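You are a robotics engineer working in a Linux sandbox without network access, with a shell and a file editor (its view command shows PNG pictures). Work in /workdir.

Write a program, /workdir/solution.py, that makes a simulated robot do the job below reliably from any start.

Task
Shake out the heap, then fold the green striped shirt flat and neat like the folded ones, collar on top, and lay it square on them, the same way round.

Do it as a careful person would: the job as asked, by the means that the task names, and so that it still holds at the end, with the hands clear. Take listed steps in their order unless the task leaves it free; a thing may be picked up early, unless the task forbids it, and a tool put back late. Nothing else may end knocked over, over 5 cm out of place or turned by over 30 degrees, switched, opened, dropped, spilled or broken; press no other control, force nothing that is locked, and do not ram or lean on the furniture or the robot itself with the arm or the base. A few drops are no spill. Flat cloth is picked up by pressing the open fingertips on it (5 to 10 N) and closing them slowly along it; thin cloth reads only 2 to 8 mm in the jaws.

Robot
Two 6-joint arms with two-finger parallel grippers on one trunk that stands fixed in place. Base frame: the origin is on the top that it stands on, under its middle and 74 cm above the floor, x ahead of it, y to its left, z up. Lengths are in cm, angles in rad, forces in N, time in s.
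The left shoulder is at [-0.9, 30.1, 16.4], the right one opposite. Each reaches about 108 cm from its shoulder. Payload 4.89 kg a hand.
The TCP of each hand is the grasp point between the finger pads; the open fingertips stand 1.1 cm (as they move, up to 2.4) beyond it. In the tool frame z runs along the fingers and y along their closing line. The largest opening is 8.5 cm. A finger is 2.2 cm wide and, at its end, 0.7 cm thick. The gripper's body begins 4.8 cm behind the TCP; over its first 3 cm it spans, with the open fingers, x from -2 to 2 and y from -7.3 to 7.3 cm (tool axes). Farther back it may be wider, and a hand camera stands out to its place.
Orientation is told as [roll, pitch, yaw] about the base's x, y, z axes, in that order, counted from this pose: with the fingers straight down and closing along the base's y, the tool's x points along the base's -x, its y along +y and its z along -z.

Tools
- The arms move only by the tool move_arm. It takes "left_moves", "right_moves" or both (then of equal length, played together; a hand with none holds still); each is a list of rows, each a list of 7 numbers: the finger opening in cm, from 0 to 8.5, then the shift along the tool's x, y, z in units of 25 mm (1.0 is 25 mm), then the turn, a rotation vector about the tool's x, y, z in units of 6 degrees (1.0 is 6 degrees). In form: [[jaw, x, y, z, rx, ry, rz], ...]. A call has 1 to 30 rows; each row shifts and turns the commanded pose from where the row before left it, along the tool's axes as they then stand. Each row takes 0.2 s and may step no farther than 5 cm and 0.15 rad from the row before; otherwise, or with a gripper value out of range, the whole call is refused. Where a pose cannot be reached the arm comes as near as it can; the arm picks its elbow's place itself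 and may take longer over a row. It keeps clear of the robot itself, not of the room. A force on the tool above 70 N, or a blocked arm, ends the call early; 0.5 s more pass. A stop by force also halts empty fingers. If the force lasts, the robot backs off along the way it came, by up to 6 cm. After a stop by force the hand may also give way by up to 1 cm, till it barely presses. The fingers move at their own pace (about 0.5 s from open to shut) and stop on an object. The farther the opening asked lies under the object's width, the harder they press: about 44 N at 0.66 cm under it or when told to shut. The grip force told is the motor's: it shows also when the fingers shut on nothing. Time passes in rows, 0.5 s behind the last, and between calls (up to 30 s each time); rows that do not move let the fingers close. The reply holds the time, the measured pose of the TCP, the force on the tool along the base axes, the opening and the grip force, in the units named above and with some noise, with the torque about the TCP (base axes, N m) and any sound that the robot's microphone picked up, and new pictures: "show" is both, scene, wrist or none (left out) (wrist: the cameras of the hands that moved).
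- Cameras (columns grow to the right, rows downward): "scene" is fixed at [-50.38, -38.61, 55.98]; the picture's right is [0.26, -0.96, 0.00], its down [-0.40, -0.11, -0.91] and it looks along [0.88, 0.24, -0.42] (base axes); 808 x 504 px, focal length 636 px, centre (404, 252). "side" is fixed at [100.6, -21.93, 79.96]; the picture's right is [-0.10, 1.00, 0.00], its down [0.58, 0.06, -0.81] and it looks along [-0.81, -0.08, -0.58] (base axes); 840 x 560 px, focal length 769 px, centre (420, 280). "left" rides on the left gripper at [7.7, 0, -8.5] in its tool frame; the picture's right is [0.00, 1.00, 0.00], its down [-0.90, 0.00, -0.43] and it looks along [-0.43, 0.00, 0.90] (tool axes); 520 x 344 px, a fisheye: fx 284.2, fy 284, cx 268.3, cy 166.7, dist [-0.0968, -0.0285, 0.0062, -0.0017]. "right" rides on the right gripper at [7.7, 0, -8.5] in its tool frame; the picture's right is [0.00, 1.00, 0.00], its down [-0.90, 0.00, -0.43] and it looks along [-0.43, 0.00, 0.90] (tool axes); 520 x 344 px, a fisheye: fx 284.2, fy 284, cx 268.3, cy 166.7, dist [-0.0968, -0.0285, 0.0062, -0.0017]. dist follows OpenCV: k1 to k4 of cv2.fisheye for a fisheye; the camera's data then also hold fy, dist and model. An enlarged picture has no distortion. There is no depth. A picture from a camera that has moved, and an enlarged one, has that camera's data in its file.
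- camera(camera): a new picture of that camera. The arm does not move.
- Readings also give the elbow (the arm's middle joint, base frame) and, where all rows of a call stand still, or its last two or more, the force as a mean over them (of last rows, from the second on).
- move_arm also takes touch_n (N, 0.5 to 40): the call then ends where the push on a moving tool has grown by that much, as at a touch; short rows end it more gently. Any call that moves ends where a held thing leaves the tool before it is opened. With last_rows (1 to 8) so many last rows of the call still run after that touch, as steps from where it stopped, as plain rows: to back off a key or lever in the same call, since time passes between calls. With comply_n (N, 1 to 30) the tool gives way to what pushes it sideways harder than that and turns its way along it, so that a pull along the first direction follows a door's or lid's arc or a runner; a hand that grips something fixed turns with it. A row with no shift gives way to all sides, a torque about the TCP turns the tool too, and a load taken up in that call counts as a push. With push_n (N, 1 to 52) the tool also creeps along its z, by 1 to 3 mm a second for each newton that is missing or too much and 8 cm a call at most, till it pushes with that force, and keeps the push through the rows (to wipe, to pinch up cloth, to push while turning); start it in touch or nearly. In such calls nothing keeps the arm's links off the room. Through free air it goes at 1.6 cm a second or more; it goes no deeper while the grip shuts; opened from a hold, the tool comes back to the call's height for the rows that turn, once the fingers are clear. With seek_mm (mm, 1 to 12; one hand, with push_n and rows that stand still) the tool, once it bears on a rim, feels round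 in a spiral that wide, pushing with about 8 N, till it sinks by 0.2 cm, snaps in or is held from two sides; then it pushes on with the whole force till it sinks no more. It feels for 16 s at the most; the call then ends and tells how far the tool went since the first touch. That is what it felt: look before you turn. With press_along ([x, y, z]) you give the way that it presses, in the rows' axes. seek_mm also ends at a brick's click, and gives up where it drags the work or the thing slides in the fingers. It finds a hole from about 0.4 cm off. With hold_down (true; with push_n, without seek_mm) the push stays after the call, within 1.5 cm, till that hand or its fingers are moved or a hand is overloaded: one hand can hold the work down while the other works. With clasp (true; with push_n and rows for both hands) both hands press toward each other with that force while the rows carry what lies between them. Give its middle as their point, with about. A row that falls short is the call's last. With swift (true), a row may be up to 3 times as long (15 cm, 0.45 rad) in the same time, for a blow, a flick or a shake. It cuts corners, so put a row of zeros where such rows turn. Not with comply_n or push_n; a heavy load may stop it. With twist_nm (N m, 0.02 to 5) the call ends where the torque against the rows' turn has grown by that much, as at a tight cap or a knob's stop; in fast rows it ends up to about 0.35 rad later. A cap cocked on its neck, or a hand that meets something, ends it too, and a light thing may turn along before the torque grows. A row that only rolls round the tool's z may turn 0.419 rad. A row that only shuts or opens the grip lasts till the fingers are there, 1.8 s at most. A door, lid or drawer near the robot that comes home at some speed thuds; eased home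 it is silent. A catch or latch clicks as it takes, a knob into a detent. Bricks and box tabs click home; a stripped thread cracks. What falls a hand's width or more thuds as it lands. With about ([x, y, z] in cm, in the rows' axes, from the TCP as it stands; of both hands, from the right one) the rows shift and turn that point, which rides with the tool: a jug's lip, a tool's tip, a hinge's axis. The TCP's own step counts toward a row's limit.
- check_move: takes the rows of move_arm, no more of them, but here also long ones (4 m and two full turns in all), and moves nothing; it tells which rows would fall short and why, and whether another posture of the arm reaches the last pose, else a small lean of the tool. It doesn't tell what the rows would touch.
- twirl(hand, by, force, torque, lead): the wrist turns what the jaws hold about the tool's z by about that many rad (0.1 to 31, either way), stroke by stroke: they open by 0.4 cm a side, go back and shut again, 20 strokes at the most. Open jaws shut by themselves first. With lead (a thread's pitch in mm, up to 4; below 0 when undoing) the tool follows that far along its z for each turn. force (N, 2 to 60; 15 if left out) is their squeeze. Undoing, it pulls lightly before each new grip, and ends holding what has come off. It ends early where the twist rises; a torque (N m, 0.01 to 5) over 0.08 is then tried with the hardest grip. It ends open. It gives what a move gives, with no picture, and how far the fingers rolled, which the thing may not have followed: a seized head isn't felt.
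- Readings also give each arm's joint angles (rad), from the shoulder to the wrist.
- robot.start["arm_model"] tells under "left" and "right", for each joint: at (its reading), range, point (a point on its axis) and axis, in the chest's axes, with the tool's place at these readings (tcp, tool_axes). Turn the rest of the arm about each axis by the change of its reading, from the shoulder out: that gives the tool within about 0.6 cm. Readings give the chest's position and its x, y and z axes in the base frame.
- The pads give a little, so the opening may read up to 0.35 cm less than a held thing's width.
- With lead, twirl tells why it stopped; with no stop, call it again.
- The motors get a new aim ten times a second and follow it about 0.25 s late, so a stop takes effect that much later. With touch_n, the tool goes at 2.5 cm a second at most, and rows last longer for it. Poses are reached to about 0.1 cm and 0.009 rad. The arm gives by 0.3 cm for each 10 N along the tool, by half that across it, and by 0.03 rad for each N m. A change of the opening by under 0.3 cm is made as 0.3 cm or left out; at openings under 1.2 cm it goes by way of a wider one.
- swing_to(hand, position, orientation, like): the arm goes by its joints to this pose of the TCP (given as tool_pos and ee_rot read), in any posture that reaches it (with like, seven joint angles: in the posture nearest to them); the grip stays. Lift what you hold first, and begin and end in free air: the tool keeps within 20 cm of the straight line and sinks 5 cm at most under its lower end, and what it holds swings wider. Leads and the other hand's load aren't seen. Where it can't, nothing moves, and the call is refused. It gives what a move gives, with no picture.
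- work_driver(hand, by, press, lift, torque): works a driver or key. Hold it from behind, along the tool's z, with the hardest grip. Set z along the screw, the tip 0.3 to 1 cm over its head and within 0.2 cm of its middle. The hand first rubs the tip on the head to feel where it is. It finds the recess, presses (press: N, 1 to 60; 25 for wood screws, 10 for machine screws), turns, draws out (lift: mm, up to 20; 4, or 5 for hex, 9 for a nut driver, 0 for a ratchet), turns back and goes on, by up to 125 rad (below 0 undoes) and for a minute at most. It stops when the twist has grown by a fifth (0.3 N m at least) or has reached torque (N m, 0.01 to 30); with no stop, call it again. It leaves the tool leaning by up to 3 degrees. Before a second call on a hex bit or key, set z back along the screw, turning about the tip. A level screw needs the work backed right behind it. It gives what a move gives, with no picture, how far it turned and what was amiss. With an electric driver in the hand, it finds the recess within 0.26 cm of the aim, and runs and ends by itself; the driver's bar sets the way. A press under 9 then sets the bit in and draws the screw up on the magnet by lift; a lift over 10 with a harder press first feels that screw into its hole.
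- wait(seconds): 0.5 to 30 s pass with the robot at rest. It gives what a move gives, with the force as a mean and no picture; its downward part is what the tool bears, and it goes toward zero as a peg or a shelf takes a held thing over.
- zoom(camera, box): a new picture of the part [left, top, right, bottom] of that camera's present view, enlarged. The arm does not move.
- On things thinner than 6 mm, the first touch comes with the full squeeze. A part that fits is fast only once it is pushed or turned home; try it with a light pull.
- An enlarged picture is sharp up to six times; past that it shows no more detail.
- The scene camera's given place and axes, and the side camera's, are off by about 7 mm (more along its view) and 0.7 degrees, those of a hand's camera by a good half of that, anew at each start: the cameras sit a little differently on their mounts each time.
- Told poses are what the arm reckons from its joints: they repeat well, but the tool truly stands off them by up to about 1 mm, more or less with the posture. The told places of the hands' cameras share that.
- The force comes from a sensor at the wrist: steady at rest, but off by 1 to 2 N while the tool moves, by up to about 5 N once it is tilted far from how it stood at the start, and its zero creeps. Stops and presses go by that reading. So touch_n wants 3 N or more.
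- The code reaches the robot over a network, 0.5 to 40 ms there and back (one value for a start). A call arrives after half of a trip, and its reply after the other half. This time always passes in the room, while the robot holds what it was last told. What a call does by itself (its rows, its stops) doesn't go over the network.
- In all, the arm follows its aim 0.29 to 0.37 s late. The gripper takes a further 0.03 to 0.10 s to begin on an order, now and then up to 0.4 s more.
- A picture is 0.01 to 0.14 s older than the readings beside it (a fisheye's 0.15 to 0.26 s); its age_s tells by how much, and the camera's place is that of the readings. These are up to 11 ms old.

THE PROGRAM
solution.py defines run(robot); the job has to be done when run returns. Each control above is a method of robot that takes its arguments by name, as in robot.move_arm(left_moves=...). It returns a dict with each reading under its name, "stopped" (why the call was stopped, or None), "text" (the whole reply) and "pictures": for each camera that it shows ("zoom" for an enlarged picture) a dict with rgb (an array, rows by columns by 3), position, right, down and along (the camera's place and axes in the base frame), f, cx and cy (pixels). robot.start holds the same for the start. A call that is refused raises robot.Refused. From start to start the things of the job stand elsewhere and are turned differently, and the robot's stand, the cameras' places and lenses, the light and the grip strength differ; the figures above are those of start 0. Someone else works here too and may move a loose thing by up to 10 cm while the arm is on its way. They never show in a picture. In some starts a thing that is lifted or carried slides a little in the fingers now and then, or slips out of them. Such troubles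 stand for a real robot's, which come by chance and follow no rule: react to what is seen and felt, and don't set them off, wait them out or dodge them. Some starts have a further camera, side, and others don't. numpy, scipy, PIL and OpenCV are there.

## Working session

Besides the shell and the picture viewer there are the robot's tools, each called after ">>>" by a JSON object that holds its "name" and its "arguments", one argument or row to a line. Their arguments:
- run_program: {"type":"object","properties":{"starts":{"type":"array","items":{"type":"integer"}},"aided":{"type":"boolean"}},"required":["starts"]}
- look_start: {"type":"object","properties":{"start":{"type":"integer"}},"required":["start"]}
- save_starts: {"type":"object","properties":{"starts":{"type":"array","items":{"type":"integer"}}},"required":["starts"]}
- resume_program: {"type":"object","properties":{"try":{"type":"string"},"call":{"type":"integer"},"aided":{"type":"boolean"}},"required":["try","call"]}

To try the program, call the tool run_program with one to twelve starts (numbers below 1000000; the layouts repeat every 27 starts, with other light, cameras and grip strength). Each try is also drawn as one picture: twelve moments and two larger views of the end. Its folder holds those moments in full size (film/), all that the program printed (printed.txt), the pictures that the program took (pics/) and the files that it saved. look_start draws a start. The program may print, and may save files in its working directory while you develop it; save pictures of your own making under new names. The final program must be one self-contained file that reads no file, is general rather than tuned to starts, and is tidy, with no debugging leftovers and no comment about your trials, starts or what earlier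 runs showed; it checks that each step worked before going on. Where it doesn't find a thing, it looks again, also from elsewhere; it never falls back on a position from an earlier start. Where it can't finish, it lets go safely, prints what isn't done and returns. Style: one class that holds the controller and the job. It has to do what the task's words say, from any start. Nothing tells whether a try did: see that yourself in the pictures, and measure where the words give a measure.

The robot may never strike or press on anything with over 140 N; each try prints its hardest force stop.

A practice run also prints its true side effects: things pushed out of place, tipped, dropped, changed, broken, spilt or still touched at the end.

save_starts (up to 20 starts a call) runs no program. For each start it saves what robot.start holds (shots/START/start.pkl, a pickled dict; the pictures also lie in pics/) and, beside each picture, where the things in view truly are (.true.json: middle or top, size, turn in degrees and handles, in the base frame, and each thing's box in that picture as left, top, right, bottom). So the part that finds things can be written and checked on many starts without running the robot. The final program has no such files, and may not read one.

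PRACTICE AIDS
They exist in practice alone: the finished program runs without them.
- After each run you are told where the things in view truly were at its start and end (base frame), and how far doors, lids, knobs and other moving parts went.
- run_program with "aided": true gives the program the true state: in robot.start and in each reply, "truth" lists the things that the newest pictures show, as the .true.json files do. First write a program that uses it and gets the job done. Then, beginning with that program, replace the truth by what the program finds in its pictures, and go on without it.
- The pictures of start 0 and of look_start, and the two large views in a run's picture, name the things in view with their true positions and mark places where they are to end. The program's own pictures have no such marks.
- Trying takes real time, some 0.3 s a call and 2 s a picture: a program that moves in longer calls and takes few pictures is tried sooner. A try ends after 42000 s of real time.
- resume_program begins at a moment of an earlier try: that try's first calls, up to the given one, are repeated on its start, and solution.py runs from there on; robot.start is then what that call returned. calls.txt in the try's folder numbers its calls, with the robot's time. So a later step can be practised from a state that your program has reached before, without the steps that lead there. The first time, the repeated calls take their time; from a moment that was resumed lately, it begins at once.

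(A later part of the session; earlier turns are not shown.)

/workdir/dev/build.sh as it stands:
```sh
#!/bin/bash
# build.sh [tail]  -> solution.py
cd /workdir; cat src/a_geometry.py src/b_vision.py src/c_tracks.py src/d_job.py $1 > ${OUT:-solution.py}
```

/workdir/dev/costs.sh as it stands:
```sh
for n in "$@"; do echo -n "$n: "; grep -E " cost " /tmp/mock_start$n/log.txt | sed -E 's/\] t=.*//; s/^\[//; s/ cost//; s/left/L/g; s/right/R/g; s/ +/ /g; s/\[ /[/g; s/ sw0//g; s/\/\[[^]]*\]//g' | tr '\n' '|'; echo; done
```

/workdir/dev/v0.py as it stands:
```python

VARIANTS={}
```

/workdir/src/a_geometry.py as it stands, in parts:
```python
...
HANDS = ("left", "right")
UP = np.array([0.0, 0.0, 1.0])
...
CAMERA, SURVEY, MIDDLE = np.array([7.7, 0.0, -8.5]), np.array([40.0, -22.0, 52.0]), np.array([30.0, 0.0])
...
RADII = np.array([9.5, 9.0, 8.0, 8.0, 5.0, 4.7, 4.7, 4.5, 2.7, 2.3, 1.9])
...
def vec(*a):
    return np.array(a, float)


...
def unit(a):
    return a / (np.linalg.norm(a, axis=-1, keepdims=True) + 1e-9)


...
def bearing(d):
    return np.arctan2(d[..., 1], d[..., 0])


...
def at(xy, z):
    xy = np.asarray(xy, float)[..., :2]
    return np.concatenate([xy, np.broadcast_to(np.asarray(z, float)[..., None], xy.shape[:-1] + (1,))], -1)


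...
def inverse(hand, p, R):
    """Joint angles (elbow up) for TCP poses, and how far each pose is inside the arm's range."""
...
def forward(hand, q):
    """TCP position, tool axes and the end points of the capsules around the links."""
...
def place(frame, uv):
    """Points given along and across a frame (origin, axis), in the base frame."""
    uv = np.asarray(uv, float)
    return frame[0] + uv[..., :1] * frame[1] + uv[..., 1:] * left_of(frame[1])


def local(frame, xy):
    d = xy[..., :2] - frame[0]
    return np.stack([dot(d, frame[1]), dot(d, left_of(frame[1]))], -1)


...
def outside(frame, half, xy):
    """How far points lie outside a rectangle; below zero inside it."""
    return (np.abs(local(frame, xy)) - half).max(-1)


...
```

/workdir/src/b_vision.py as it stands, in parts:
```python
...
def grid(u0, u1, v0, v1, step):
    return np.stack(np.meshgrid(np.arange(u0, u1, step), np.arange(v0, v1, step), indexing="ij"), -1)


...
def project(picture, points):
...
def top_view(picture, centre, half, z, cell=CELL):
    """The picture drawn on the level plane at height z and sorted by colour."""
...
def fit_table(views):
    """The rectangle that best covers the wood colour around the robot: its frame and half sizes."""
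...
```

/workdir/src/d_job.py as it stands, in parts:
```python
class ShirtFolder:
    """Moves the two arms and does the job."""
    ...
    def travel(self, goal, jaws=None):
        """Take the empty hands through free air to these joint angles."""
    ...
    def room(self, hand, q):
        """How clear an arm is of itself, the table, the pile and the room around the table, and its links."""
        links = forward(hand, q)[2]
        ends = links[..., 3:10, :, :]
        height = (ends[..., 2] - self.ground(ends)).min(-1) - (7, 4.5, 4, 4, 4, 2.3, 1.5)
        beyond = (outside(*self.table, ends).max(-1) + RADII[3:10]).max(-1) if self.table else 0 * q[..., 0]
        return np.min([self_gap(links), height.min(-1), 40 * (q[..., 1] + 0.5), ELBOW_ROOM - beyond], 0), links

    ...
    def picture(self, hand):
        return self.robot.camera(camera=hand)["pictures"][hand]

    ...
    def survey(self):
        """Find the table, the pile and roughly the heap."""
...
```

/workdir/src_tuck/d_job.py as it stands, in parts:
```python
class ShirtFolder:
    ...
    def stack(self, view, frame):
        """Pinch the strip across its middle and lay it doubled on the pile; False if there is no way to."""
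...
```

>>> {"name": "run_program", "arguments": {
  "starts": [7,0],
  "aided": true
}}

```text
start 7: the program ran to its end; ended at 18 s after 18 calls; force stops 0; side effects: none; picture: runs/020_start7/film.png
truly, at the start (base frame, cm): green striped shirt middle [16.0, -13.5, 3.2], its own corners (two of the hem, then the upper outer ends) [[21.0, -19.7, 0.1], [16.1, -14.3, 0.1], [21.0, -3.7, 0.1], [13.0, -22.6, 0.1]], the middle of its top edge [12.8, -5.4, 0.5], 21% lying open; folded striped shirt middle [44.5, 9.6, 3.9], turned 69.0 degrees; folded striped shirt middle [45.3, 9.9, 1.8], turned 67.0 degrees; shirt board middle [44.5, 10.1, 2.3], turned 68.0 degrees
truly, at the end (base frame, cm): green striped shirt middle [16.0, -13.5, 3.2], its own corners (two of the hem, then the upper outer ends) [[21.0, -19.7, 0.1], [16.1, -14.3, 0.1], [21.0, -3.7, 0.1], [13.0, -22.6, 0.1]], the middle of its top edge [12.8, -5.4, 0.5], 21% lying open
tside); the commanded pose is now the measured one
time_s: 12.3
left_tool_pos: [54.74, 58.04, 26.82]
left_ee_rot: [-0.277, -0.075, 0.815]
left_contact_force: [0.1, 0.1, 0.1]
left_wrist_torque: [-0.02, 0.03, 0.01]
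left_width: 0.0
left_grasp_force: 33.1
left_joint angles: [-0.714, -0.07, 0.0, 1.894, 1.927, 1.302, 0.103]
left_elbow: [4.21, 39.5, 58.8]
right_tool_pos: [45.04, 25.75, 27.93]
right_ee_rot: [0.199, -0.22, 0.257]
right_contact_force: [-0.5, 0.2, -0.3]
right_wrist_torque: [-0.02, -0.1, -0.03]
right_width: 0.0
right_grasp_force: 32.7
right_joint angles: [0.864, 0.529, 0.0, 1.168, 1.988, 1.531, 0.59]
right_elbow: [19.4, -25.29, 53.12]
left joints allow a turn about the tool's z of: [3.142, -2.967]
right joints allow a turn about the tool's z of: [2.443, -3.491]
the left forearm leant on something, up to 52 N
chest position: [-0.0, 0.0, 16.42]
chest axes: [[1.0, 0.0, 0.0], [0.0, 1.0, 0.0], [0.0, 0.0, 1.0]]
hardest press of base, trunk or arm so far: 73 N
stops so far: 3
stopped in row 2 (left hand): the arm was blocked (forearm on something outside); the commanded pose is now the measured one
at [array([60.24, 48.05, 52.4 ]), array([55.48, 20.89, 52.1 ])]
STOP stopped in row 7 (left hand): the arm was blocked; the commanded pose is now the measured one
time_s: 17.4
left_tool_pos: [48.44, 56.25, 52.24]
left_ee_rot: [-0.003, -0.009, -0.354]
left_contact_force: [-0.9, -0.1, -0.7]
left_wrist_torque: [0.01, -0.11, 0.0]
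left_width: 0.0
left_grasp_force: 32.9
left_joint angles: [-0.634, -0.058, 0.0, 1.162, 1.108, 1.562, -0.988]
left_elbow: [4.39, 39.99, 58.81]
right_tool_pos: [39.22, 31.41, 51.75]
right_ee_rot: [0.559, 0.333, -0.143]
right_contact_force: [-0.3, 1.1, -0.5]
right_wrist_torque: [-0.12, -0.04, -0.01]
right_width: 0.0
right_grasp_force: 33.4
right_joint angles: [0.813, 0.621, 0.0, 0.503, 1.454, 1.009, 1.148]
right_elbow: [22.49, -23.5, 51.01]
left joints allow a turn about the tool's z of: [1.92, -4.014]
right joints allow a turn about the tool's z of: [1.92, -4.189]
the left forearm leant on something, up to 36 N
chest position: [-0.0, 0.0, 16.42]
chest axes: [[1.0, 0.0001, 0.0], [-0.0001, 1.0, 0.0], [0.0, 0.0, 1.0]]
hardest press of base, trunk or arm so far: 73 N
stops so far: 4
stopped in row 7 (left hand): the arm was blocked; the commanded pose is now the measured one
False [array([48.44, 56.25, 52.24]), array([39.22, 31.41, 51.75])] [array([-0.634, -0.058,  1.162,  1.108,  1.562, -0.988]), array([0.813, 0.621, 0.503, 1.454, 1.009, 1.148])]

start 0: the program ran to its end; ended at 8 s after 5 calls; force stops 0; side effects: none; picture: runs/020_start0/film.png
truly, at the start (base frame, cm): green striped shirt middle [12.6, -16.9, 3.2], its own corners (two of the hem, then the upper outer ends) [[19.1, -21.4, 0.1], [12.9, -17.6, 0.1], [14.7, -6.0, 0.1], [12.3, -26.4, 0.1]], the middle of its top edge [7.3, -10.0, 0.5], 20% lying open; folded striped shirt middle [40.4, 11.9, 3.9], turned 54.0 degrees; folded striped shirt middle [41.2, 12.1, 1.8], turned 51.0 degrees; shirt board middle [40.6, 12.4, 2.3], turned 53.0 degrees
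truly, at the end (base frame, cm): green striped shirt middle [12.6, -16.9, 3.2], its own corners (two of the hem, then the upper outer ends) [[19.1, -21.4, 0.1], [12.9, -17.6, 0.1], [14.7, -6.0, 0.1], [12.3, -26.4, 0.1]], the middle of its top edge [7.3, -10.0, 0.5], 20% lying open; folded striped shirt middle [40.4, 11.9, 3.9], turned 54.0 degrees; folded striped shirt middle [41.2, 12.1, 1.8], turned 51.0 degrees; shirt board middle [40.6, 12.4, 2.3], turned 53.0 degrees
at [array([52.  , 63.51, 47.41]), array([51.33, 23.94, 47.15])]
STOP stopped in row 8 (left hand): the arm was blocked; the commanded pose is now the measured one
time_s: 7.9
left_tool_pos: [49.94, 63.34, 30.9]
left_ee_rot: [-0.285, 0.037, 1.562]
left_contact_force: [-0.4, -0.4, 0.8]
left_wrist_torque: [0.07, -0.03, 0.01]
left_width: 0.0
left_grasp_force: 35.5
left_joint angles: [-0.853, -0.176, 0.0, 1.894, 1.878, 1.332, 0.731]
left_elbow: [1.6, 35.9, 58.22]
right_tool_pos: [49.97, 23.98, 30.89]
right_ee_rot: [-0.274, -0.251, 1.646]
right_contact_force: [-1.1, -0.4, -0.8]
right_wrist_torque: [0.1, -0.19, -0.03]
right_width: 0.0
right_grasp_force: 35.0
right_joint angles: [0.815, 0.518, 0.0, 1.14, 2.028, 1.576, -0.798]
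right_elbow: [19.9, -26.22, 53.3]
left joints allow a turn about the tool's z of: [3.665, -2.269]
right joints allow a turn about the tool's z of: [3.84, -2.269]
the left forearm leant on something, up to 44 N
chest position: [-0.01, 0.0, 16.39]
chest axes: [[1.0, 0.0, -0.0001], [0.0, 1.0, 0.0001], [0.0001, -0.0001, 1.0]]
stops so far: 1
stopped in row 8 (left hand): the arm was blocked; the commanded pose is now the measured one
False [array([49.94, 63.34, 30.9 ]), array([49.97, 23.98, 30.89])] [array([-0.853, -0.176,  1.894,  1.878,  1.332,  0.731]), array([ 0.815,  0.518,  1.14 ,  2.028,  1.576, -0.798])]
```

```bash
cd /workdir; ls runs/020_start7/pics runs/020_start0/pics; grep -A3 -E "^STOP" runs/020_start7/printed.txt | head -40; grep -E "joint angles|leant" runs/020_start7/printed.txt; python - <<'E'
import glob
from PIL import Image
fs=sorted(glob.glob('runs/020_start7/pics/*scene.png'))[1:]+sorted(glob.glob('runs/020_start7/pics/*side.png'))[1:]
print(fs)
fs=[fs[0],fs[3],fs[4],fs[7]]
W=Image.new('RGB',(1680,1100))
for i,f in enumerate(fs): W.paste(Image.open(f),((i%2)*840,(i//2)*520))
W.save('/tmp/a.jpg',quality=88)
E
```

```text
runs/020_start0/pics:
000_left.json
000_left.png
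000_right.json
000_right.png
000_scene.json
000_scene.png
000_side.json
000_side.png
004_scene.json
004_scene.png
005_left.json
005_left.png
006_side.json
006_side.png

runs/020_start7/pics:
000_left.json
000_left.png
000_right.json
000_right.png
000_scene.json
000_scene.png
000_side.json
000_side.png
004_scene.json
004_scene.png
005_left.json
005_left.png
006_side.json
006_side.png
008_scene.json
008_scene.png
009_left.json
009_left.png
010_side.json
010_side.png
012_scene.json
012_scene.png
013_left.json
013_left.png
014_side.json
014_side.png
018_scene.json
018_scene.png
019_left.json
019_left.png
020_side.json
020_side.png
STOP stopped in row 12 (left hand): the arm was blocked; the commanded pose is now the measured one
time_s: 8.8
left_tool_pos: [46.62, 57.8, 16.22]
left_ee_rot: [-0.445, 0.0, 1.297]
--
STOP stopped in row 6 (left hand): the arm was blocked (forearm on something outside); the commanded pose is now the measured one
time_s: 10.5
left_tool_pos: [54.29, 58.85, 27.69]
left_ee_rot: [-0.279, -0.078, 0.827]
--
STOP stopped in row 2 (left hand): the arm was blocked (forearm on something outside); the commanded pose is now the measured one
time_s: 12.3
left_tool_pos: [54.74, 58.04, 26.82]
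left_ee_rot: [-0.277, -0.075, 0.815]
--
STOP stopped in row 7 (left hand): the arm was blocked; the commanded pose is now the measured one
time_s: 17.4
left_tool_pos: [48.44, 56.25, 52.24]
left_ee_rot: [-0.003, -0.009, -0.354]
left_joint angles: [-0.93, -0.223, 0.0, 2.374, 2.318, 1.157, 0.403]
right_joint angles: [0.983, 0.485, 0.0, 1.524, 2.246, 1.688, 0.445]
the left forearm leant on something, up to 74 N
left_joint angles: [-0.735, -0.082, 0.0, 1.881, 1.906, 1.3, 0.096]
right_joint angles: [0.864, 0.527, 0.0, 1.175, 1.995, 1.532, 0.588]
the left forearm leant on something, up to 60 N
left_joint angles: [-0.714, -0.07, 0.0, 1.894, 1.927, 1.302, 0.103]
right_joint angles: [0.864, 0.529, 0.0, 1.168, 1.988, 1.531, 0.59]
the left forearm leant on something, up to 52 N
left_joint angles: [-0.634, -0.058, 0.0, 1.162, 1.108, 1.562, -0.988]
right_joint angles: [0.813, 0.621, 0.0, 0.503, 1.454, 1.009, 1.148]
the left forearm leant on something, up to 36 N
['runs/020_start7/pics/004_scene.png', 'runs/020_start7/pics/008_scene.png', 'runs/020_start7/pics/012_scene.png', 'runs/020_start7/pics/018_scene.png', 'runs/020_start7/pics/006_side.png', 'runs/020_start7/pics/010_side.png', 'runs/020_start7/pics/014_side.png', 'runs/020_start7/pics/020_side.png']
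```

View /tmp/a.jpg

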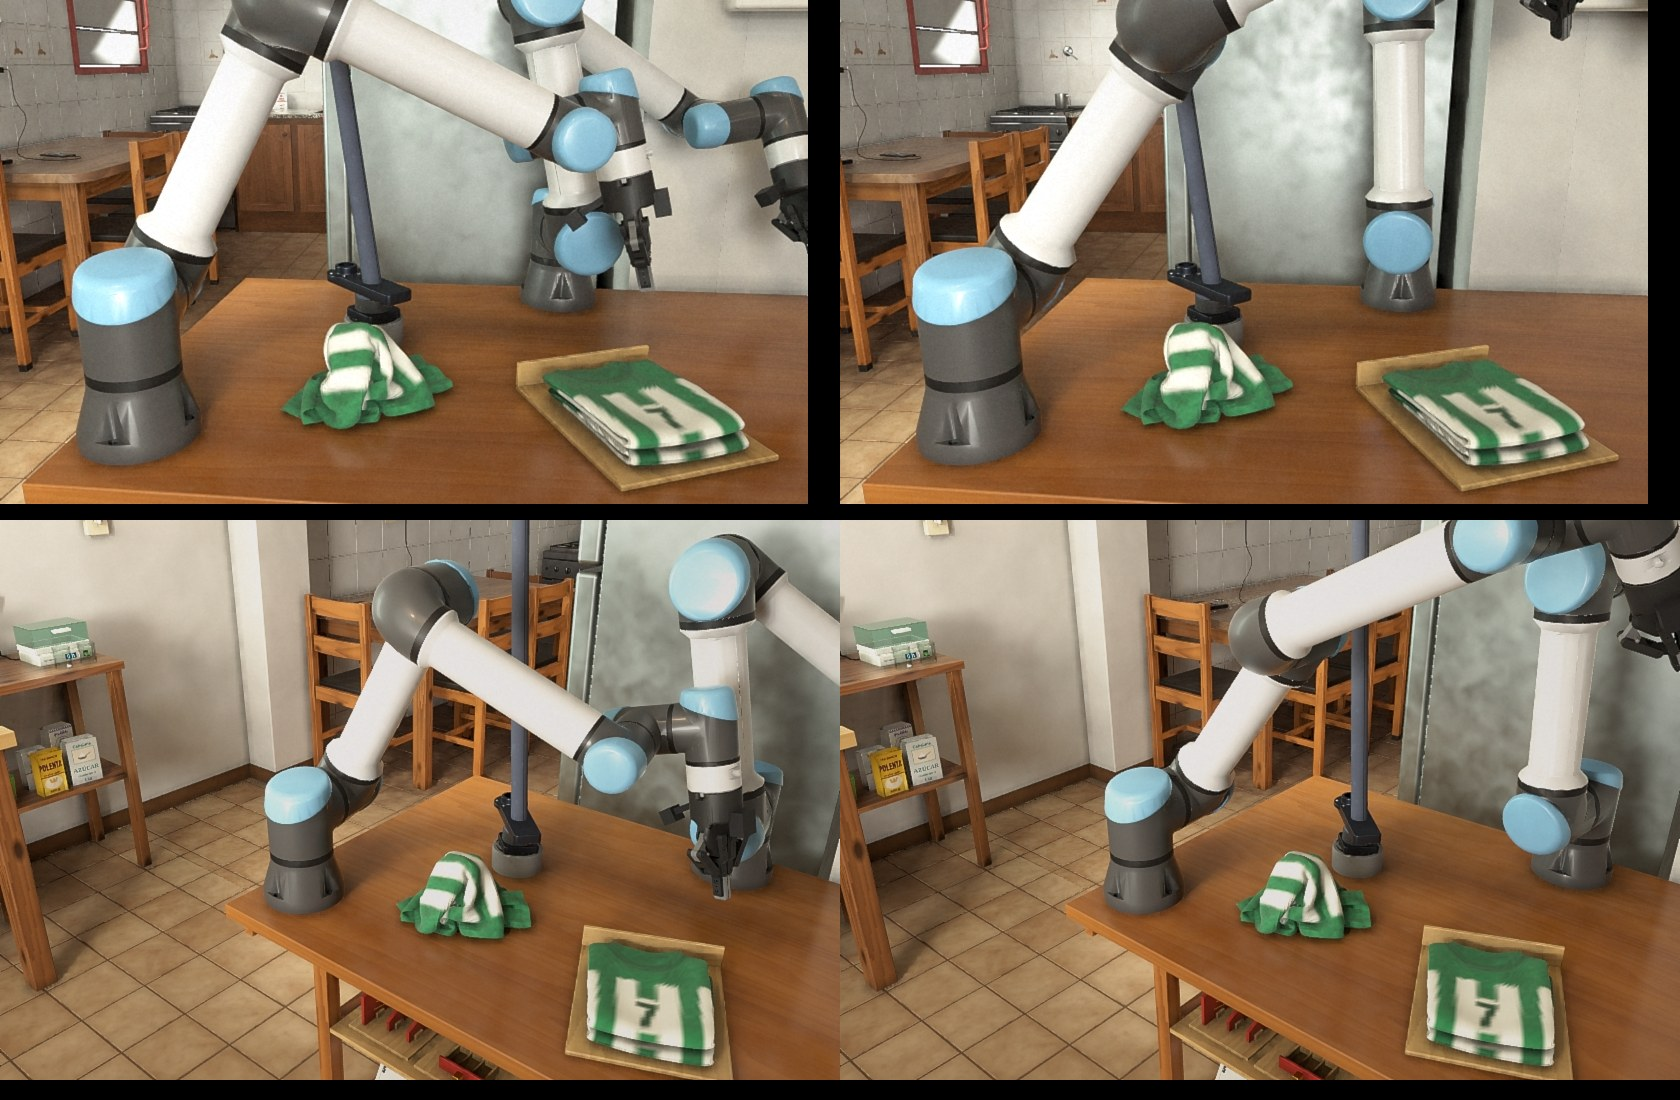

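```bash
cd /workdir; cat > /tmp/t.py <<'E'
__name__='x'
exec(open('/workdir/dev/sim.py').read())
np.set_printoptions(suppress=True,precision=1)
import glob
S=[(7,[-0.93,-0.223,2.374,2.318,1.157,0.403]),(7,[-0.735,-0.082,1.881,1.906,1.3,0.096]),(7,[-0.714,-0.07,1.894,1.927,1.302,0.103]),(7,[-0.634,-0.058,1.162,1.108,1.562,-0.988]),(0,[-0.853,-0.176,1.894,1.878,1.332,0.731])]
for n,q in S:
    T=pickle.load(open(sorted(glob.glob(f'runs/019_start{n}/*.pkl'))[0],'rb'))['table']
    p,R,L=forward('left',np.array(q))
    print(n,'table',T[0][0],np.degrees(bearing(T[0][1])),T[1],'tcp',p)
    for k in (3,4,5,6,7): print('  ',k,L[k].ravel(),local(T[0],L[k]).ravel(),(outside(*T,L[k])+RADII[k]))
E
python /tmp/t.py; python - <<'E'
from PIL import Image
W=Image.new('RGB',(1560,1040))
import glob
fs=sorted(glob.glob('/workdir/runs/020_start7/pics/*left.png'))+sorted(glob.glob('/workdir/runs/020_start0/pics/*left.png'))+['/workdir/runs/019_start7/pics/002_left.png','/workdir/runs/019_start7/pics/003_right.png']
for i,f in enumerate(fs[:9]): W.paste(Image.open(f),((i%3)*520,(i//3)*346))
W.save('/tmp/a.jpg',quality=90)
E
```

```text
7 table [27.6 18.4] 45.0 [51.5 39.5] tcp [46.6 57.8 16.2]
   3 [12.  25.8 57.8  1.2 33.9 57.8] [-5.8 16.3 -7.7 29.6] [-15.2  -1.9]
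   4 [ 0.9 34.  57.8 20.5 60.3 36.3] [-7.8 29.9 24.7 34.6] [-4.6  0.1]
   5 [19.3 61.2 36.3 30.7 52.7 36.3] [24.5 36.1 26.5 22.1] [  1.3 -12.7]
   6 [29.8 51.5 36.1 36.6 60.6 38. ] [25.1 21.9 36.3 23.5] [-12.9 -10.5]
   7 [36.  60.8 39.4 42.1 59.1 26.1] [36.  24.1 39.  18.5] [-10.9  -8. ]
7 table [27.6 18.4] 45.0 [51.5 39.5] tcp [54.3 58.9 27.8]
   3 [13.1 28.9 58.7  4.1 38.9 58.7] [-2.8 17.6 -2.1 31.1] [-13.9  -0.4]
   4 [ 3.9 39.1 58.7 32.2 64.8 49.9] [-2.1 31.4 36.1 29.5] [-3.1 -5. ]
   5 [31.2 65.9 49.9 40.7 55.3 49.9] [36.1 31.  35.4 16.8] [ -3.8 -11.4]
   6 [39.6 54.3 49.7 48.1 62.  50.9] [33.9 16.9 45.4 16.3] [-12.9  -1.4]
   7 [47.7 62.2 52.4 51.5 60.3 38.3] [45.2 16.7 46.5 12.7] [-1.8 -0.5]
7 table [27.6 18.4] 45.0 [51.5 39.5] tcp [54.7 58.  26.8]
   3 [13.2 29.1 58.8  4.4 39.3 58.8] [-2.6 17.7 -1.6 31.2] [-13.8  -0.3]
   4 [ 4.2 39.5 58.8 32.9 64.4 49. ] [-1.6 31.5 36.3 28.8] [-3.  -5.7]
   5 [31.9 65.5 49.  41.2 54.8 49. ] [36.4 30.3 35.4 16.1] [ -4.5 -11.4]
   6 [40.1 53.8 48.8 48.7 61.3 50. ] [33.9 16.2 45.3 15.4] [-12.9  -1.5]
   7 [48.4 61.5 51.4 52.  59.5 37.3] [45.2 15.8 46.4 11.8] [-1.8 -0.6]
7 table [27.6 18.4] 45.0 [51.5 39.5] tcp [48.4 56.3 52.3]
   3 [12.6 28.9 58.8  4.6 39.7 58.8] [-3.2 18.  -1.1 31.3] [-13.5  -0.2]
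   4 [ 4.4 40.  58.8 32.6 60.7 76.5] [-1.1 31.6 33.5 26.4] [-2.9 -8.1]
   5 [31.7 61.9 76.5 40.2 50.5 76.5] [33.7 27.8 31.6 13.8] [ -7.  -15.2]
   6 [38.9 49.6 76.5 48.2 56.4 76.5] [30.1 14.  41.5 12.3] [-16.7  -5.3]
   7 [48.2 56.4 78.  48.3 56.3 63.3] [41.5 12.3 41.5 12.2] [-5.5 -5.5]
0 table [23.3 21.2] 45.0 [50.5 39.5] tcp [50.  63.3 30.9]
   3 [12.  26.9 58.2  1.9 35.7 58.2] [-4.  12.  -4.9 25.5] [-19.5  -6. ]
   4 [ 1.6 35.9 58.2 27.1 65.1 52.5] [-4.9 25.8 33.8 28.4] [-8.7 -6.1]
   5 [26.  66.1 52.5 36.7 56.8 52.5] [33.7 29.9 34.6 15.7] [ -4.9 -11.2]
   6 [35.7 55.7 52.2 43.2 64.2 54.1] [33.1 15.6 44.5 16.4] [-12.7  -1.3]
   7 [42.8 64.3 55.5 46.9 63.7 41.4] [44.2 16.7 46.7 13.4] [-1.8  0.7]
```

View /tmp/a.jpg

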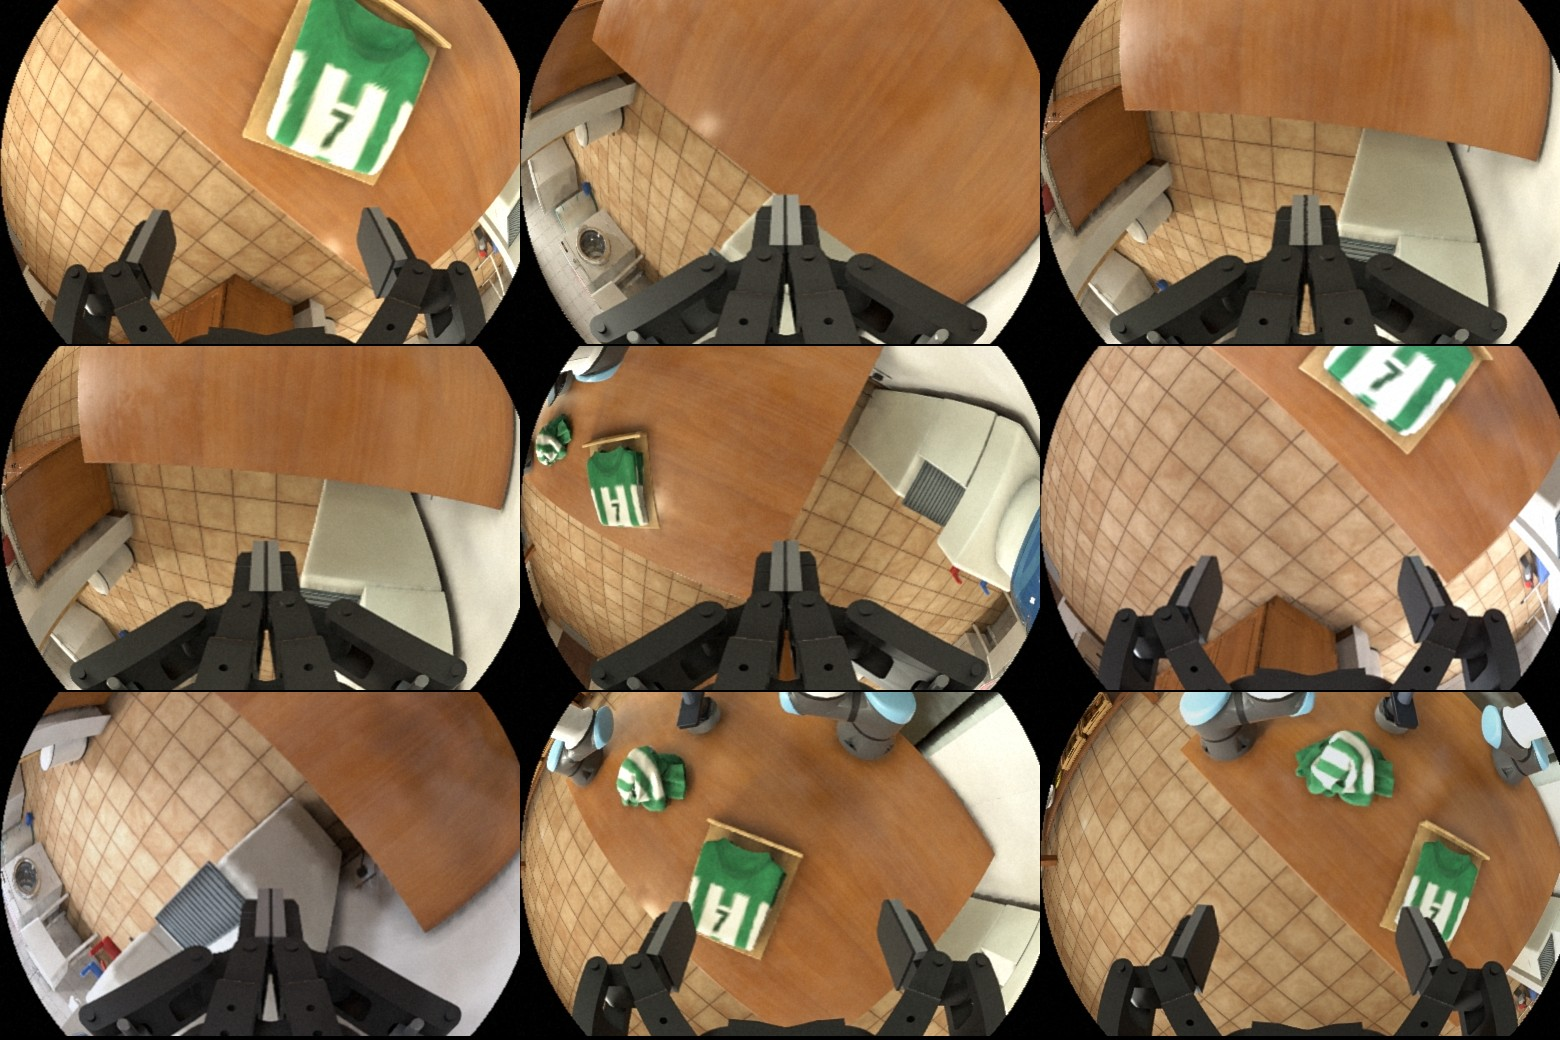

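```bash
cd /workdir; cat > /tmp/tail.py <<'E'

import os,pickle
def run(robot):
    s=ShirtFolder(robot); s.survey(); print(s.table)
    out=[]
    for eye,tgt in (((45,5,45),(22,68,55)),((62,22,45),(22,68,55)),((50,0,60),(30,60,70))):
        eye,tgt=vec(*eye),vec(*tgt); d=unit(tgt-eye)
        best=None
        for az in np.arange(0,6.28,.26):
            a=unit(np.cross(d,UP)); b=np.cross(d,a); y=a*np.cos(az)+b*np.sin(az)
            dn=np.cross(d,y); z=0.90*d-0.43*dn; z=unit(z); x=np.cross(y,z); R=np.stack([x,y,z],-1)
            p=eye-R@CAMERA; q,g=inverse('right',p,R); g=min(g,s.room('right',q)[0])
            if best is None or g>best[0]: best=g,q
        print(best)
        if best[0]>0:
            s.travel({'right':best[1],'left':vec(0.2,0,1.35,1.35,1.57,0)*0+vec(-0.0,-0.3,1.2,0.9,1.57,0)}); out.append(s.picture('right'))
    pickle.dump((s.table,out),open('wall.pkl','wb'))
E
dev/build.sh /tmp/tail.py
```

```text
(no output)
```

>>> {"name": "run_program", "arguments": {
  "starts": [7],
  "aided": true
}}

```text
start 7: the program ran to its end; ended at 16 s after 10 calls; force stops 0; side effects: none; picture: runs/021_start7/film.png
truly, at the start (base frame, cm): green striped shirt middle [16.0, -13.5, 3.2], its own corners (two of the hem, then the upper outer ends) [[21.0, -19.7, 0.1], [16.1, -14.3, 0.1], [21.0, -3.7, 0.1], [13.0, -22.6, 0.1]], the middle of its top edge [12.8, -5.4, 0.5], 21% lying open; folded striped shirt middle [44.5, 9.6, 3.9], turned 69.0 degrees; folded striped shirt middle [45.3, 9.9, 1.8], turned 67.0 degrees; shirt board middle [44.5, 10.1, 2.3], turned 68.0 degrees
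truly, at the end (base frame, cm): green striped shirt middle [16.0, -13.5, 3.2], its own corners (two of the hem, then the upper outer ends) [[21.0, -19.7, 0.1], [16.1, -14.3, 0.1], [21.0, -3.7, 0.1], [13.0, -22.6, 0.1]], the middle of its top edge [12.8, -5.4, 0.5], 21% lying open
((array([27.57716447, 18.38477631]), array([0.70710678, 0.70710678])), array([51.5, 39.5]))
(np.float64(10.805976059946591), array([ 0.524809  ,  0.39489974,  1.86746623,  4.24791002,  0.6601992 ,
       -1.41786498]))
(np.float64(2.347857971038636), array([ 0.54626743,  1.09395588,  0.56312944,  4.0084095 ,  0.37826193,
       -1.00216027]))
(np.float64(5.34291636046412), array([ 0.36595246,  0.16359969,  1.65764855,  3.69228551,  0.51440148,
       -1.24916012]))
```

```bash
cd /workdir; cat > /tmp/t.py <<'E'
__name__='x'
exec(open('/workdir/dev/sim.py').read())
T,P=pickle.load(open('runs/021_start7/wall.pkl','rb'))
rows=[]
for p in P:
    g=grid(-70,90,-110,20,.3); u,z=g[...,0].T,-g[...,1].T
    pts=at(place(T[0],np.stack([u,0*u+39.5],-1)),z)
    a,b=project(p,pts); im=cv2.remap(p['rgb'],a.astype('f'),b.astype('f'),1)
    for k in range(-60,90,20): cv2.putText(im,str(k),(int((k+70)/.3),420),0,.4,(255,0,0))
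    for k in range(0,110,20): cv2.putText(im,str(k),(0,int((110-k)/.3)),0,.4,(255,0,0))
    rows.append(np.vstack([np.pad(p['rgb'],((0,0),(0,im.shape[1]-520),(0,0))),im]))
cv2.imwrite('/tmp/a.jpg',np.hstack(rows)[...,::-1])
E
python /tmp/t.py
```

```text
(no output)
```

View /tmp/a.jpg

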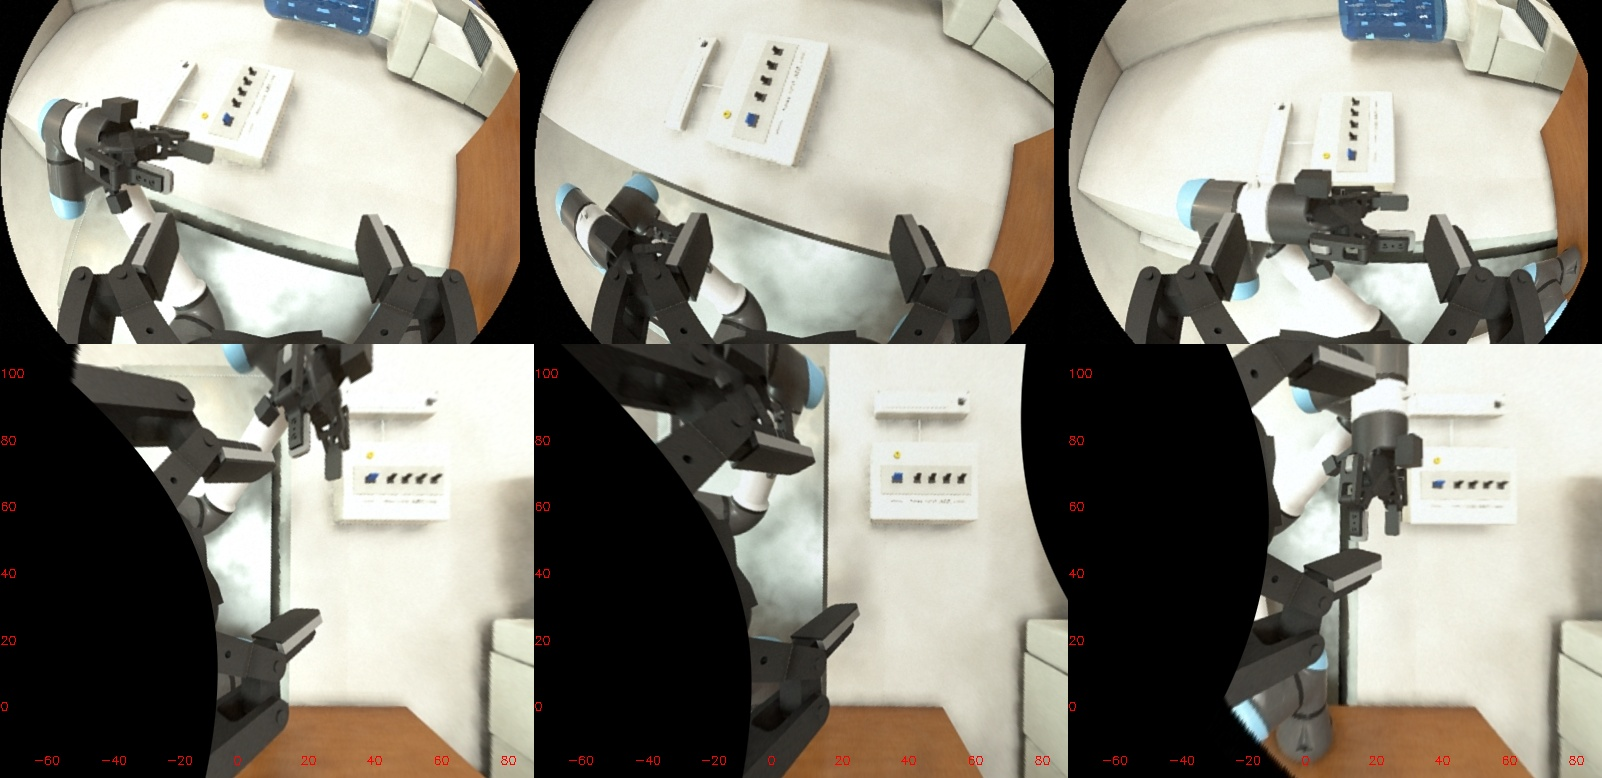

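```bash
cd /workdir; cat dev/sim.py; cat dev/mockall.sh; ls dev; ls runs | tr '\n' ' '
```

```text
import sys,os,pickle,json,time,traceback; sys.path.insert(0,'/workdir/dev')
from kin import audit
exec(''.join(open(f'/workdir/src/{n}.py').read() for n in ('a_geometry','b_vision','c_tracks','d_job'))+(open(os.environ['TAIL']).read() if 'TAIL' in os.environ else ''))
LAY=json.load(open('/workdir/dev/layouts.json'))
vv,uu=np.mgrid[:344,:520]; x,y=(uu-268.3)/284.2,(vv-166.7)/284.; rd=np.hypot(x,y)+1e-9; th=rd.copy(); K=[-0.0968,-0.0285,0.0062,-0.0017]
for _ in range(30): th=np.clip(th+rd-th*np.polyval([*K[::-1],1],th**2),0,1.3)
RAY=np.stack([np.sin(th)*x/rd,np.sin(th)*y/rd,np.cos(th)],-1)
GREEN,WHITE=(50,140,80),(225,225,220)
def body(u,v):
    v=np.abs(v); top=np.where(v<5,41+.35*v,42.8-.38*(v-5))
    return (u>0)&(u<top)&((v<16.1)|(u>26)&(v<25-.55*np.abs(u-31)))
class Sim:
    class Refused(Exception): pass
    def __init__(s,n):
        s.start=pickle.load(open(f'/workdir/shots/{n%27}/start.pkl','rb')); s.st=dict(s.start); s.n=0; L=LAY[str(n%27)]; s.rng=np.random.default_rng(n)
        s.table=((np.array(L['table'][0]),np.array(L['table'][1])),np.array(L['table'][2])); s.pile=tuple(map(np.array,L['seen_pile']))
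        C=np.array(L['heap']['own_corners'])[:,:2]; s.kind='heap'; s.fr=(C[2:].mean(0),unit(C[2]-C[3])); s.face=1 if (n//27)%2 else -1; s.tucked=set(); s.grip={}; s.log=[]; s.trail=[]; s.worst=(9,)
        s.shapes=[]
    def reply(s,**k): return {**s.st,'stopped':None,'text':'',**k}
    def tip(s,h):
        R=Rotation.from_euler('xyz',s.st[h+'_ee_rot']).as_matrix()@TOOL_DOWN; return np.array(s.st[h+'_tool_pos'])+2.4*R[:,2],R
    def move_arm(s,left_moves=None,right_moves=None,swift=False,push_n=0,**kw):
        s.n+=1; T={}; n=len(left_moves or right_moves); assert 0<n<=30; rel=False
        for h,rows in zip(HANDS,(left_moves,right_moves)):
            p=np.array(s.st[h+'_tool_pos'],float);R=s.tip(h)[1];P=[];Q=[]
            for r in rows or [[0,0,0,0,0,0,0]]*n:
                r=np.array(r,float);k=3 if swift else 1
                assert np.linalg.norm(r[1:4])*2.5<=5*k and np.linalg.norm(r[4:])*np.radians(6)<=.15*k and 0<=r[0]<=8.5,r
                p=p+R@r[1:4]*2.5;R=R@Rotation.from_rotvec(r[4:]*np.radians(6)).as_matrix();P.append(p);Q.append(R)
            T[h]=(np.array(P),np.array(Q))
            if rows:
                if h in s.grip and r[0]>0: rel=True; s.grip[h]=(s.grip[h],s.tip(h)[0][:2])
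                s.st[h+'_tool_pos']=p.tolist(); s.st[h+'_ee_rot']=Rotation.from_matrix(R@TOOL_DOWN).as_euler('xyz').tolist(); s.st[h+'_joint angles']=np.insert(inverse(h,p,R)[0],2,0).tolist()
                s.st[h+'_width']=float(r[0]) or .6; s.st[h+'_contact_force']=[0,0,push_n]
                if r[0]==0 and h not in s.grip: s.grip[h]=local(s.fr,s.tip(h)[0])*(1,s.face); s.trail=[]
        s.trail+=list(np.mean([(T[h][0]+2.4*T[h][1][:,:,2]) for h in s.grip],0)) if s.grip and not rel else []
        if rel: s.release()
        g=audit(*T['left'],*T['right']); k=min(g,key=lambda k:g[k].min()); s.worst=min(s.worst,(round(float(g[k].min()),1),s.n,str(k)))
        s.st['time_s']+=.2*n+.5
        return s.reply()
    def release(s):
        G,E=map(np.array,zip(*s.grip.values())); s.grip={}
        if len(G)==1: s.log.append(f'drag {(E[0]-place(s.fr,G[0]*(1,s.face))).round()}'); s.fr=(s.fr[0]+E[0]-place(s.fr,G[0]*(1,s.face)),s.fr[1]); return
        d=unit(s.trail[-1][:2]-s.trail[-5][:2]); b=unit(E[0]-E[1]); a=left_of(b)*np.sign(left_of(b)@d)
        if s.kind=='heap': s.face=s.face*np.sign(left_of(a)@b)*np.sign(G[0,0]-G[1,0]); s.fr=(E.mean(0)-24*a,a); s.kind='half'
        elif G[:,0].max()<5: s.face=np.sign(G[0,1]-G[1,1])*np.sign(left_of(-a)@b); s.fr=(E.mean(0)+a*G[0,0],-a); s.kind='flat'; s.tucked=set()
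        elif s.kind=='flat': s.face=np.sign(G[0,1]-G[1,1])*np.sign(left_of(-a)@b); s.fr=(E.mean(0)+a*(G[0,0]+1.2),-a); s.kind='halved'
        else:
            ax=b*np.sign(G[0,0]-G[1,0]); sd=np.sign(G[0,1]); s.face=sd*np.sign(left_of(ax)@a); s.fr=(E.mean(0)-G[:,0].mean()*ax-6.5*a,ax); s.kind='pack'; s.tucked={1,-1}
            s.log.append(f'pack {local(s.pile,place(s.fr,(31.6,0))).round(1)} face {s.face:.0f} side {sd:.0f}'); return
        s.log.append(f"{s.kind}{'+' if s.face>0 else '-'} {place(s.fr,({'flat':21,'halved':31.6}.get(s.kind,13),0)).round().astype(int)} {np.degrees(bearing(s.fr[1])):.0f}"); s.shapes.append((s.kind,s.fr))
    def draw(s,hit):
        xy=hit(0); img=np.where((outside(*s.table,xy)<0)[...,None],(170,105,60),(190,150,108)).astype(np.uint8)
        def put(m,u,v,face=1): img[m]=GREEN; img[m&(front_print(u,v)>0)&(face>0)]=WHITE
        img[outside(s.pile,BOARD,hit(1))<0]=(190,150,90)
        u,v=np.moveaxis(local(s.pile,hit(5)),-1,0); u=u+32.4; put(body(u,v)&(u>21.2)&(np.abs(v)<9),u,v)
        u,v=np.moveaxis(local(s.fr,hit(7.5 if s.kind=='pack' else .5)),-1,0)
        if s.kind=='heap': put((np.hypot(u/10.3,v/7.5)<1)&(np.abs(u)+.9*np.abs(v)<10.3),u*.7+v+20,v*.7-u)
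        else:
            m=body(u,v)
            for t in s.tucked: m&=t*v<9.3
            put(m&{'half':u<28,'halved':u>20.4,'pack':u>20.2,'flat':True}[s.kind],u,v,s.face)
        return img
    def camera(s,camera):
        if camera not in HANDS: return s.reply()
        p,R=s.tip(camera); p=p-2.4*R[:,2]; e=p+R@CAMERA; A=np.array([R@a for a in ([0,1,0],unit(vec(-.9,0,-.43)),unit(vec(-.43,0,.9)))]); d=RAY@A; dz=np.minimum(d[...,2:],-.02)
        img=s.draw(lambda z:e[:2]+d[...,:2]*(z-e[2])/dz); s.st['time_s']+=.05
        return s.reply(pictures={camera:dict(rgb=img,position=e,right=A[0],down=A[1],along=A[2],f=284.2,fy=284.,cx=268.3,cy=166.7,dist=K,model='fisheye')})
    def wait(s,seconds): return s.reply()
    def zoom(s,camera,box): return s.reply(pictures={'zoom':s.start['pictures']['scene']})
def one(n):
    m=Sim(n); t0=time.time(); d=f'/tmp/mock_start{n}'; os.makedirs(d,exist_ok=True); os.chdir(d); os.system('rm -f log.txt')
    try: run(m)
    except Exception: m.log.append(traceback.format_exc()[-int(os.environ.get('TB',70)):])
    xy=grid(-30,90,-75,75,.75)[::-1,::-1]; im=m.draw(lambda z:xy)[...,::-1].copy(); P=lambda q:np.stack([(75-q[...,1])/.75,(90-q[...,0])/.75],-1).astype(np.int32)
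    for c in ((6,42),(6,-42),(0,0)): cv2.circle(im,tuple(map(int,P(vec(*c)))),10,(60,60,60),-1)
    for k,fr in m.shapes: cv2.polylines(im,[P(place(fr,[(0,-16),(0,16),(26,16),(27,24),(27,-24),(26,-16)] if k=='half' else [(20.4*(k=='halved'),-16),(20.4*(k=='halved'),16),(26,16),(31,25),(43,5),(43,-5),(31,-25),(26,-16)]))],True,{'half':(255,0,0),'flat':(0,0,255),'halved':(0,255,255)}[k],1)
    cv2.putText(im,str(n),(3,14),0,.5,(0,0,0),1)
    return f"{n} t={m.st['time_s']:.0f} cpu={time.time()-t0:.0f} {m.worst if m.worst[0]<-.3 else ''} "+' | '.join(m.log),im
if __name__=='__main__':
    import multiprocessing as mp; cv2.setNumThreads(1); ims=[]
    for t,im in mp.Pool(2,maxtasksperchild=1).imap(one,[int(n) for n in sys.argv[1:]]): print(t,flush=True); ims.append(im)
    ims+=[0*ims[0]]*(-len(ims)%9); cv2.imwrite('/workdir/dev/m1.jpg',np.vstack([np.hstack(ims[i:i+9]) for i in range(0,len(ims),9)]))
cd /workdir; cat dev/v0.py dev/log_tail.py > /tmp/tail0.py; TAIL=/tmp/tail0.py TB=${TB:-200} OMP_NUM_THREADS=1 python dev/sim.py "$@" | grep -v "^The shirt lies" | tail -${TL:-60}; bash dev/costs.sh "$@"; grep -H -E "RELEASE|inspect False" $(for n in "$@"; do echo /tmp/mock_start$n/log.txt; done) | cut -c1-400 | head
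__pycache__
base.py
batch3.py
build.sh
costs.sh
ctl.py
ctl_old.py
ed.py
ends.py
flare.py
geo.py
hangs.py
hfold.py
kin.py
layouts.json
log.py
log_tail.py
m1.jpg
m2.jpg
mock.py
mockall.sh
mont.py
motion.py
moves.py
replan.py
scores.py
show.py
sim.py
stages.py
sweep.py
v0.py
v4.py
v5.py
v6.py
v7.py
v8.py
v9.py
why.py
why2.py
003_start12 004_start2 005_start0 005_start1 005_start10 005_start11 005_start12 005_start3 005_start4 005_start5 005_start6 005_start7 005_start8 005_start9 006_start13 006_start14 006_start15 006_start16 006_start17 006_start18 006_start19 006_start2 006_start20 006_start21 006_start22 006_start23 007_start24 007_start25 007_start26 008_start123 008_start15 008_start150 008_start42 008_start69 008_start96 009_start1 009_start12 009_start14 009_start15 009_start16 009_start25 010_start123 010_start15 010_start150 010_start42 010_start69 010_start96 011_start123 011_start15 011_start150 011_start42 011_start69 011_start96 012_start1 012_start12 012_start16 012_start18 012_start19 012_start2 013_start1 013_start10 013_start16 013_start4 013_start8 013_start9 014_start1 015_start4 016_start1 016_start10 016_start14 016_start15 016_start16 016_start25 017_start10 017_start14 017_start15 017_start16 017_start25 017_start4 018_start10 018_start12 018_start14 018_start16 018_start19 018_start2 019_start0 019_start18 019_start19 019_start2 019_start5 019_start7 020_start0 020_start7 021_start7 
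```

```bash
cd /workdir; ls runs/005_start3 runs/005_start3/pics runs/006_start20/pics runs/007_start25/pics; cat runs/005_start3/pics/002_left.json | head -c 600; echo; cat runs/019_start7/pics/002_left.json | head -c 600; python - <<'E'
import json,numpy as np
L=json.load(open('/workdir/dev/layouts.json'))
for k,v in L.items(): print(k,np.round(v['table'][0]),round(np.degrees(np.arctan2(*v['table'][1][::-1]))),v['table'][2])
E
```

```text
runs/005_start3:
calls.txt
film
film.png
left_fish.pkl
left_wide.pkl
pics
printed.txt
right_fish.pkl
right_wide.pkl
solution.py
state.pkl

runs/005_start3/pics:
000_left.json
000_left.png
000_right.json
000_right.png
000_scene.json
000_scene.png
000_side.json
000_side.png
002_zoom.json
002_zoom.png
003_left.json
003_left.png
004_zoom.json
004_zoom.png
005_right.json
005_right.png

runs/006_start20/pics:
000_left.json
000_left.png
000_right.json
000_right.png
000_scene.json
000_scene.png
000_side.json
000_side.png
002_zoom.json
002_zoom.png
003_left.json
003_left.png
004_zoom.json
004_zoom.png
005_right.json
005_right.png

runs/007_start25/pics:
000_left.json
000_left.png
000_right.json
000_right.png
000_scene.json
000_scene.png
000_side.json
000_side.png
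002_zoom.json
002_zoom.png
003_left.json
003_left.png
004_zoom.json
004_zoom.png
005_right.json
005_right.png

{"position": [36.61, 22.08, 62.92], "right": [0.0019, 1.0, -0.0049], "down": [1.0, -0.0018, 0.0062], "along": [0.0062, -0.0049, -1.0], "f": 284.2, "cx": 268.3, "cy": 166.7, "fy": 284.0, "dist": [-0.0968, -0.0285, 0.0062, -0.0017], "model": "fisheye", "age_s": 0.249}0 [22. 22.] 44 [50.0, 40.0]
1 [ 7. -5.] 45 [40.0, 59.5]
2 [34. -7.] 1 [39.5, 59.5]
3 [14. -5.] 46 [40.5, 59.5]
4 [14. -6.] 45 [39.5, 60.0]
5 [19.  7.] 0 [27.0, 59.0]
6 [13. 12.] 0 [38.0, 59.5]
7 [27. 18.] 44 [52.0, 39.5]
8 [13. -6.] 45 [40.0, 60.5]
9 [ 7. -5.] 44 [39.0, 59.5]
10 [ 21. -13.] 44 [40.0, 59.5]
11 [14. 12.] 0 [37.0, 59.0]
12 [7. 6.] 89 [59.5, 38.0]
13 [34. -6.] 0 [39.5, 59.5]
14 [14. -6.] 44 [39.5, 61.0]
15 [ 23. -23.] 44 [39.5, 56.0]
16 [ 17. -15.] 45 [39.5, 59.5]
17 [34. -6.] 1 [39.0, 59.0]
18 [-9.  7.] 45 [40.0, 60.5]
19 [8. 7.] 0 [38.5, 60.0]
20 [-7.  8.] 45 [39.5, 60.0]
21 [8. 8.] 0 [38.5, 59.5]
22 [14. -6.] 45 [39.5, 60.0]
23 [13. 12.] 0 [38.0, 59.5]
24 [10.  8.] 0 [36.0, 60.5]
25 [14. -5.] 44 [38.5, 60.0]
26 [12. 12.] 0 [38.5, 60.5]cat: runs/005_start3/pics/002_left.json: No such file or directory
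```

```bash
cd /workdir; cat > /tmp/t.py <<'E'
__name__='x'
exec(open('/workdir/dev/sim.py').read())
import glob
def survey_pics(n):
    d=glob.glob(f'/workdir/runs/00[567]_start{n}')[0]
    return [pickle.load(open(f'{d}/{h}_fish.pkl','rb')) for h in HANDS]
ims=[]
for n in range(27):
    P=survey_pics(n)
    if n==0: print([(np.round(p['position']),np.round(p['along'],2)) for p in P],P[0].keys())
    xy=grid(-70,110,-100,100,.9)[::-1,::-1]; I=[]
    for p in P:
        a,b=project(p,at(xy,0)); I.append(cv2.remap(p['rgb'],a.astype('f'),b.astype('f'),1))
    im=np.where(((xy[...,1]>0)&(I[0].sum(-1)>0)|(I[1].sum(-1)==0))[...,None],I[0],I[1])[...,::-1].copy()
    T=fit_table([top_view(p,MIDDLE,90,0,1.0) for p in P]); Q=lambda q:np.stack([(100-q[...,1])/.9,(110-q[...,0])/.9],-1).astype(np.int32)
    cv2.polylines(im,[Q(place(T[0],T[1]*[(1,1),(1,-1),(-1,-1),(-1,1)]))],True,(255,0,0),1); cv2.putText(im,str(n),(3,14),0,.5,(0,0,255),2)
    ims.append(im)
ims.append(0*im)
cv2.imwrite('/tmp/a.jpg',np.vstack([np.hstack(ims[i:i+7]) for i in range(0,28,7)]))
E
python /tmp/t.py
```

```text
[(array([37., 22., 63.]), array([ 0.01,  0.  , -1.  ])), (array([ 37., -22.,  63.]), array([ 0.01, -0.  , -1.  ]))] dict_keys(['position', 'right', 'down', 'along', 'f', 'cx', 'cy', 'fy', 'dist', 'model', 'age_s', 'rgb'])
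```

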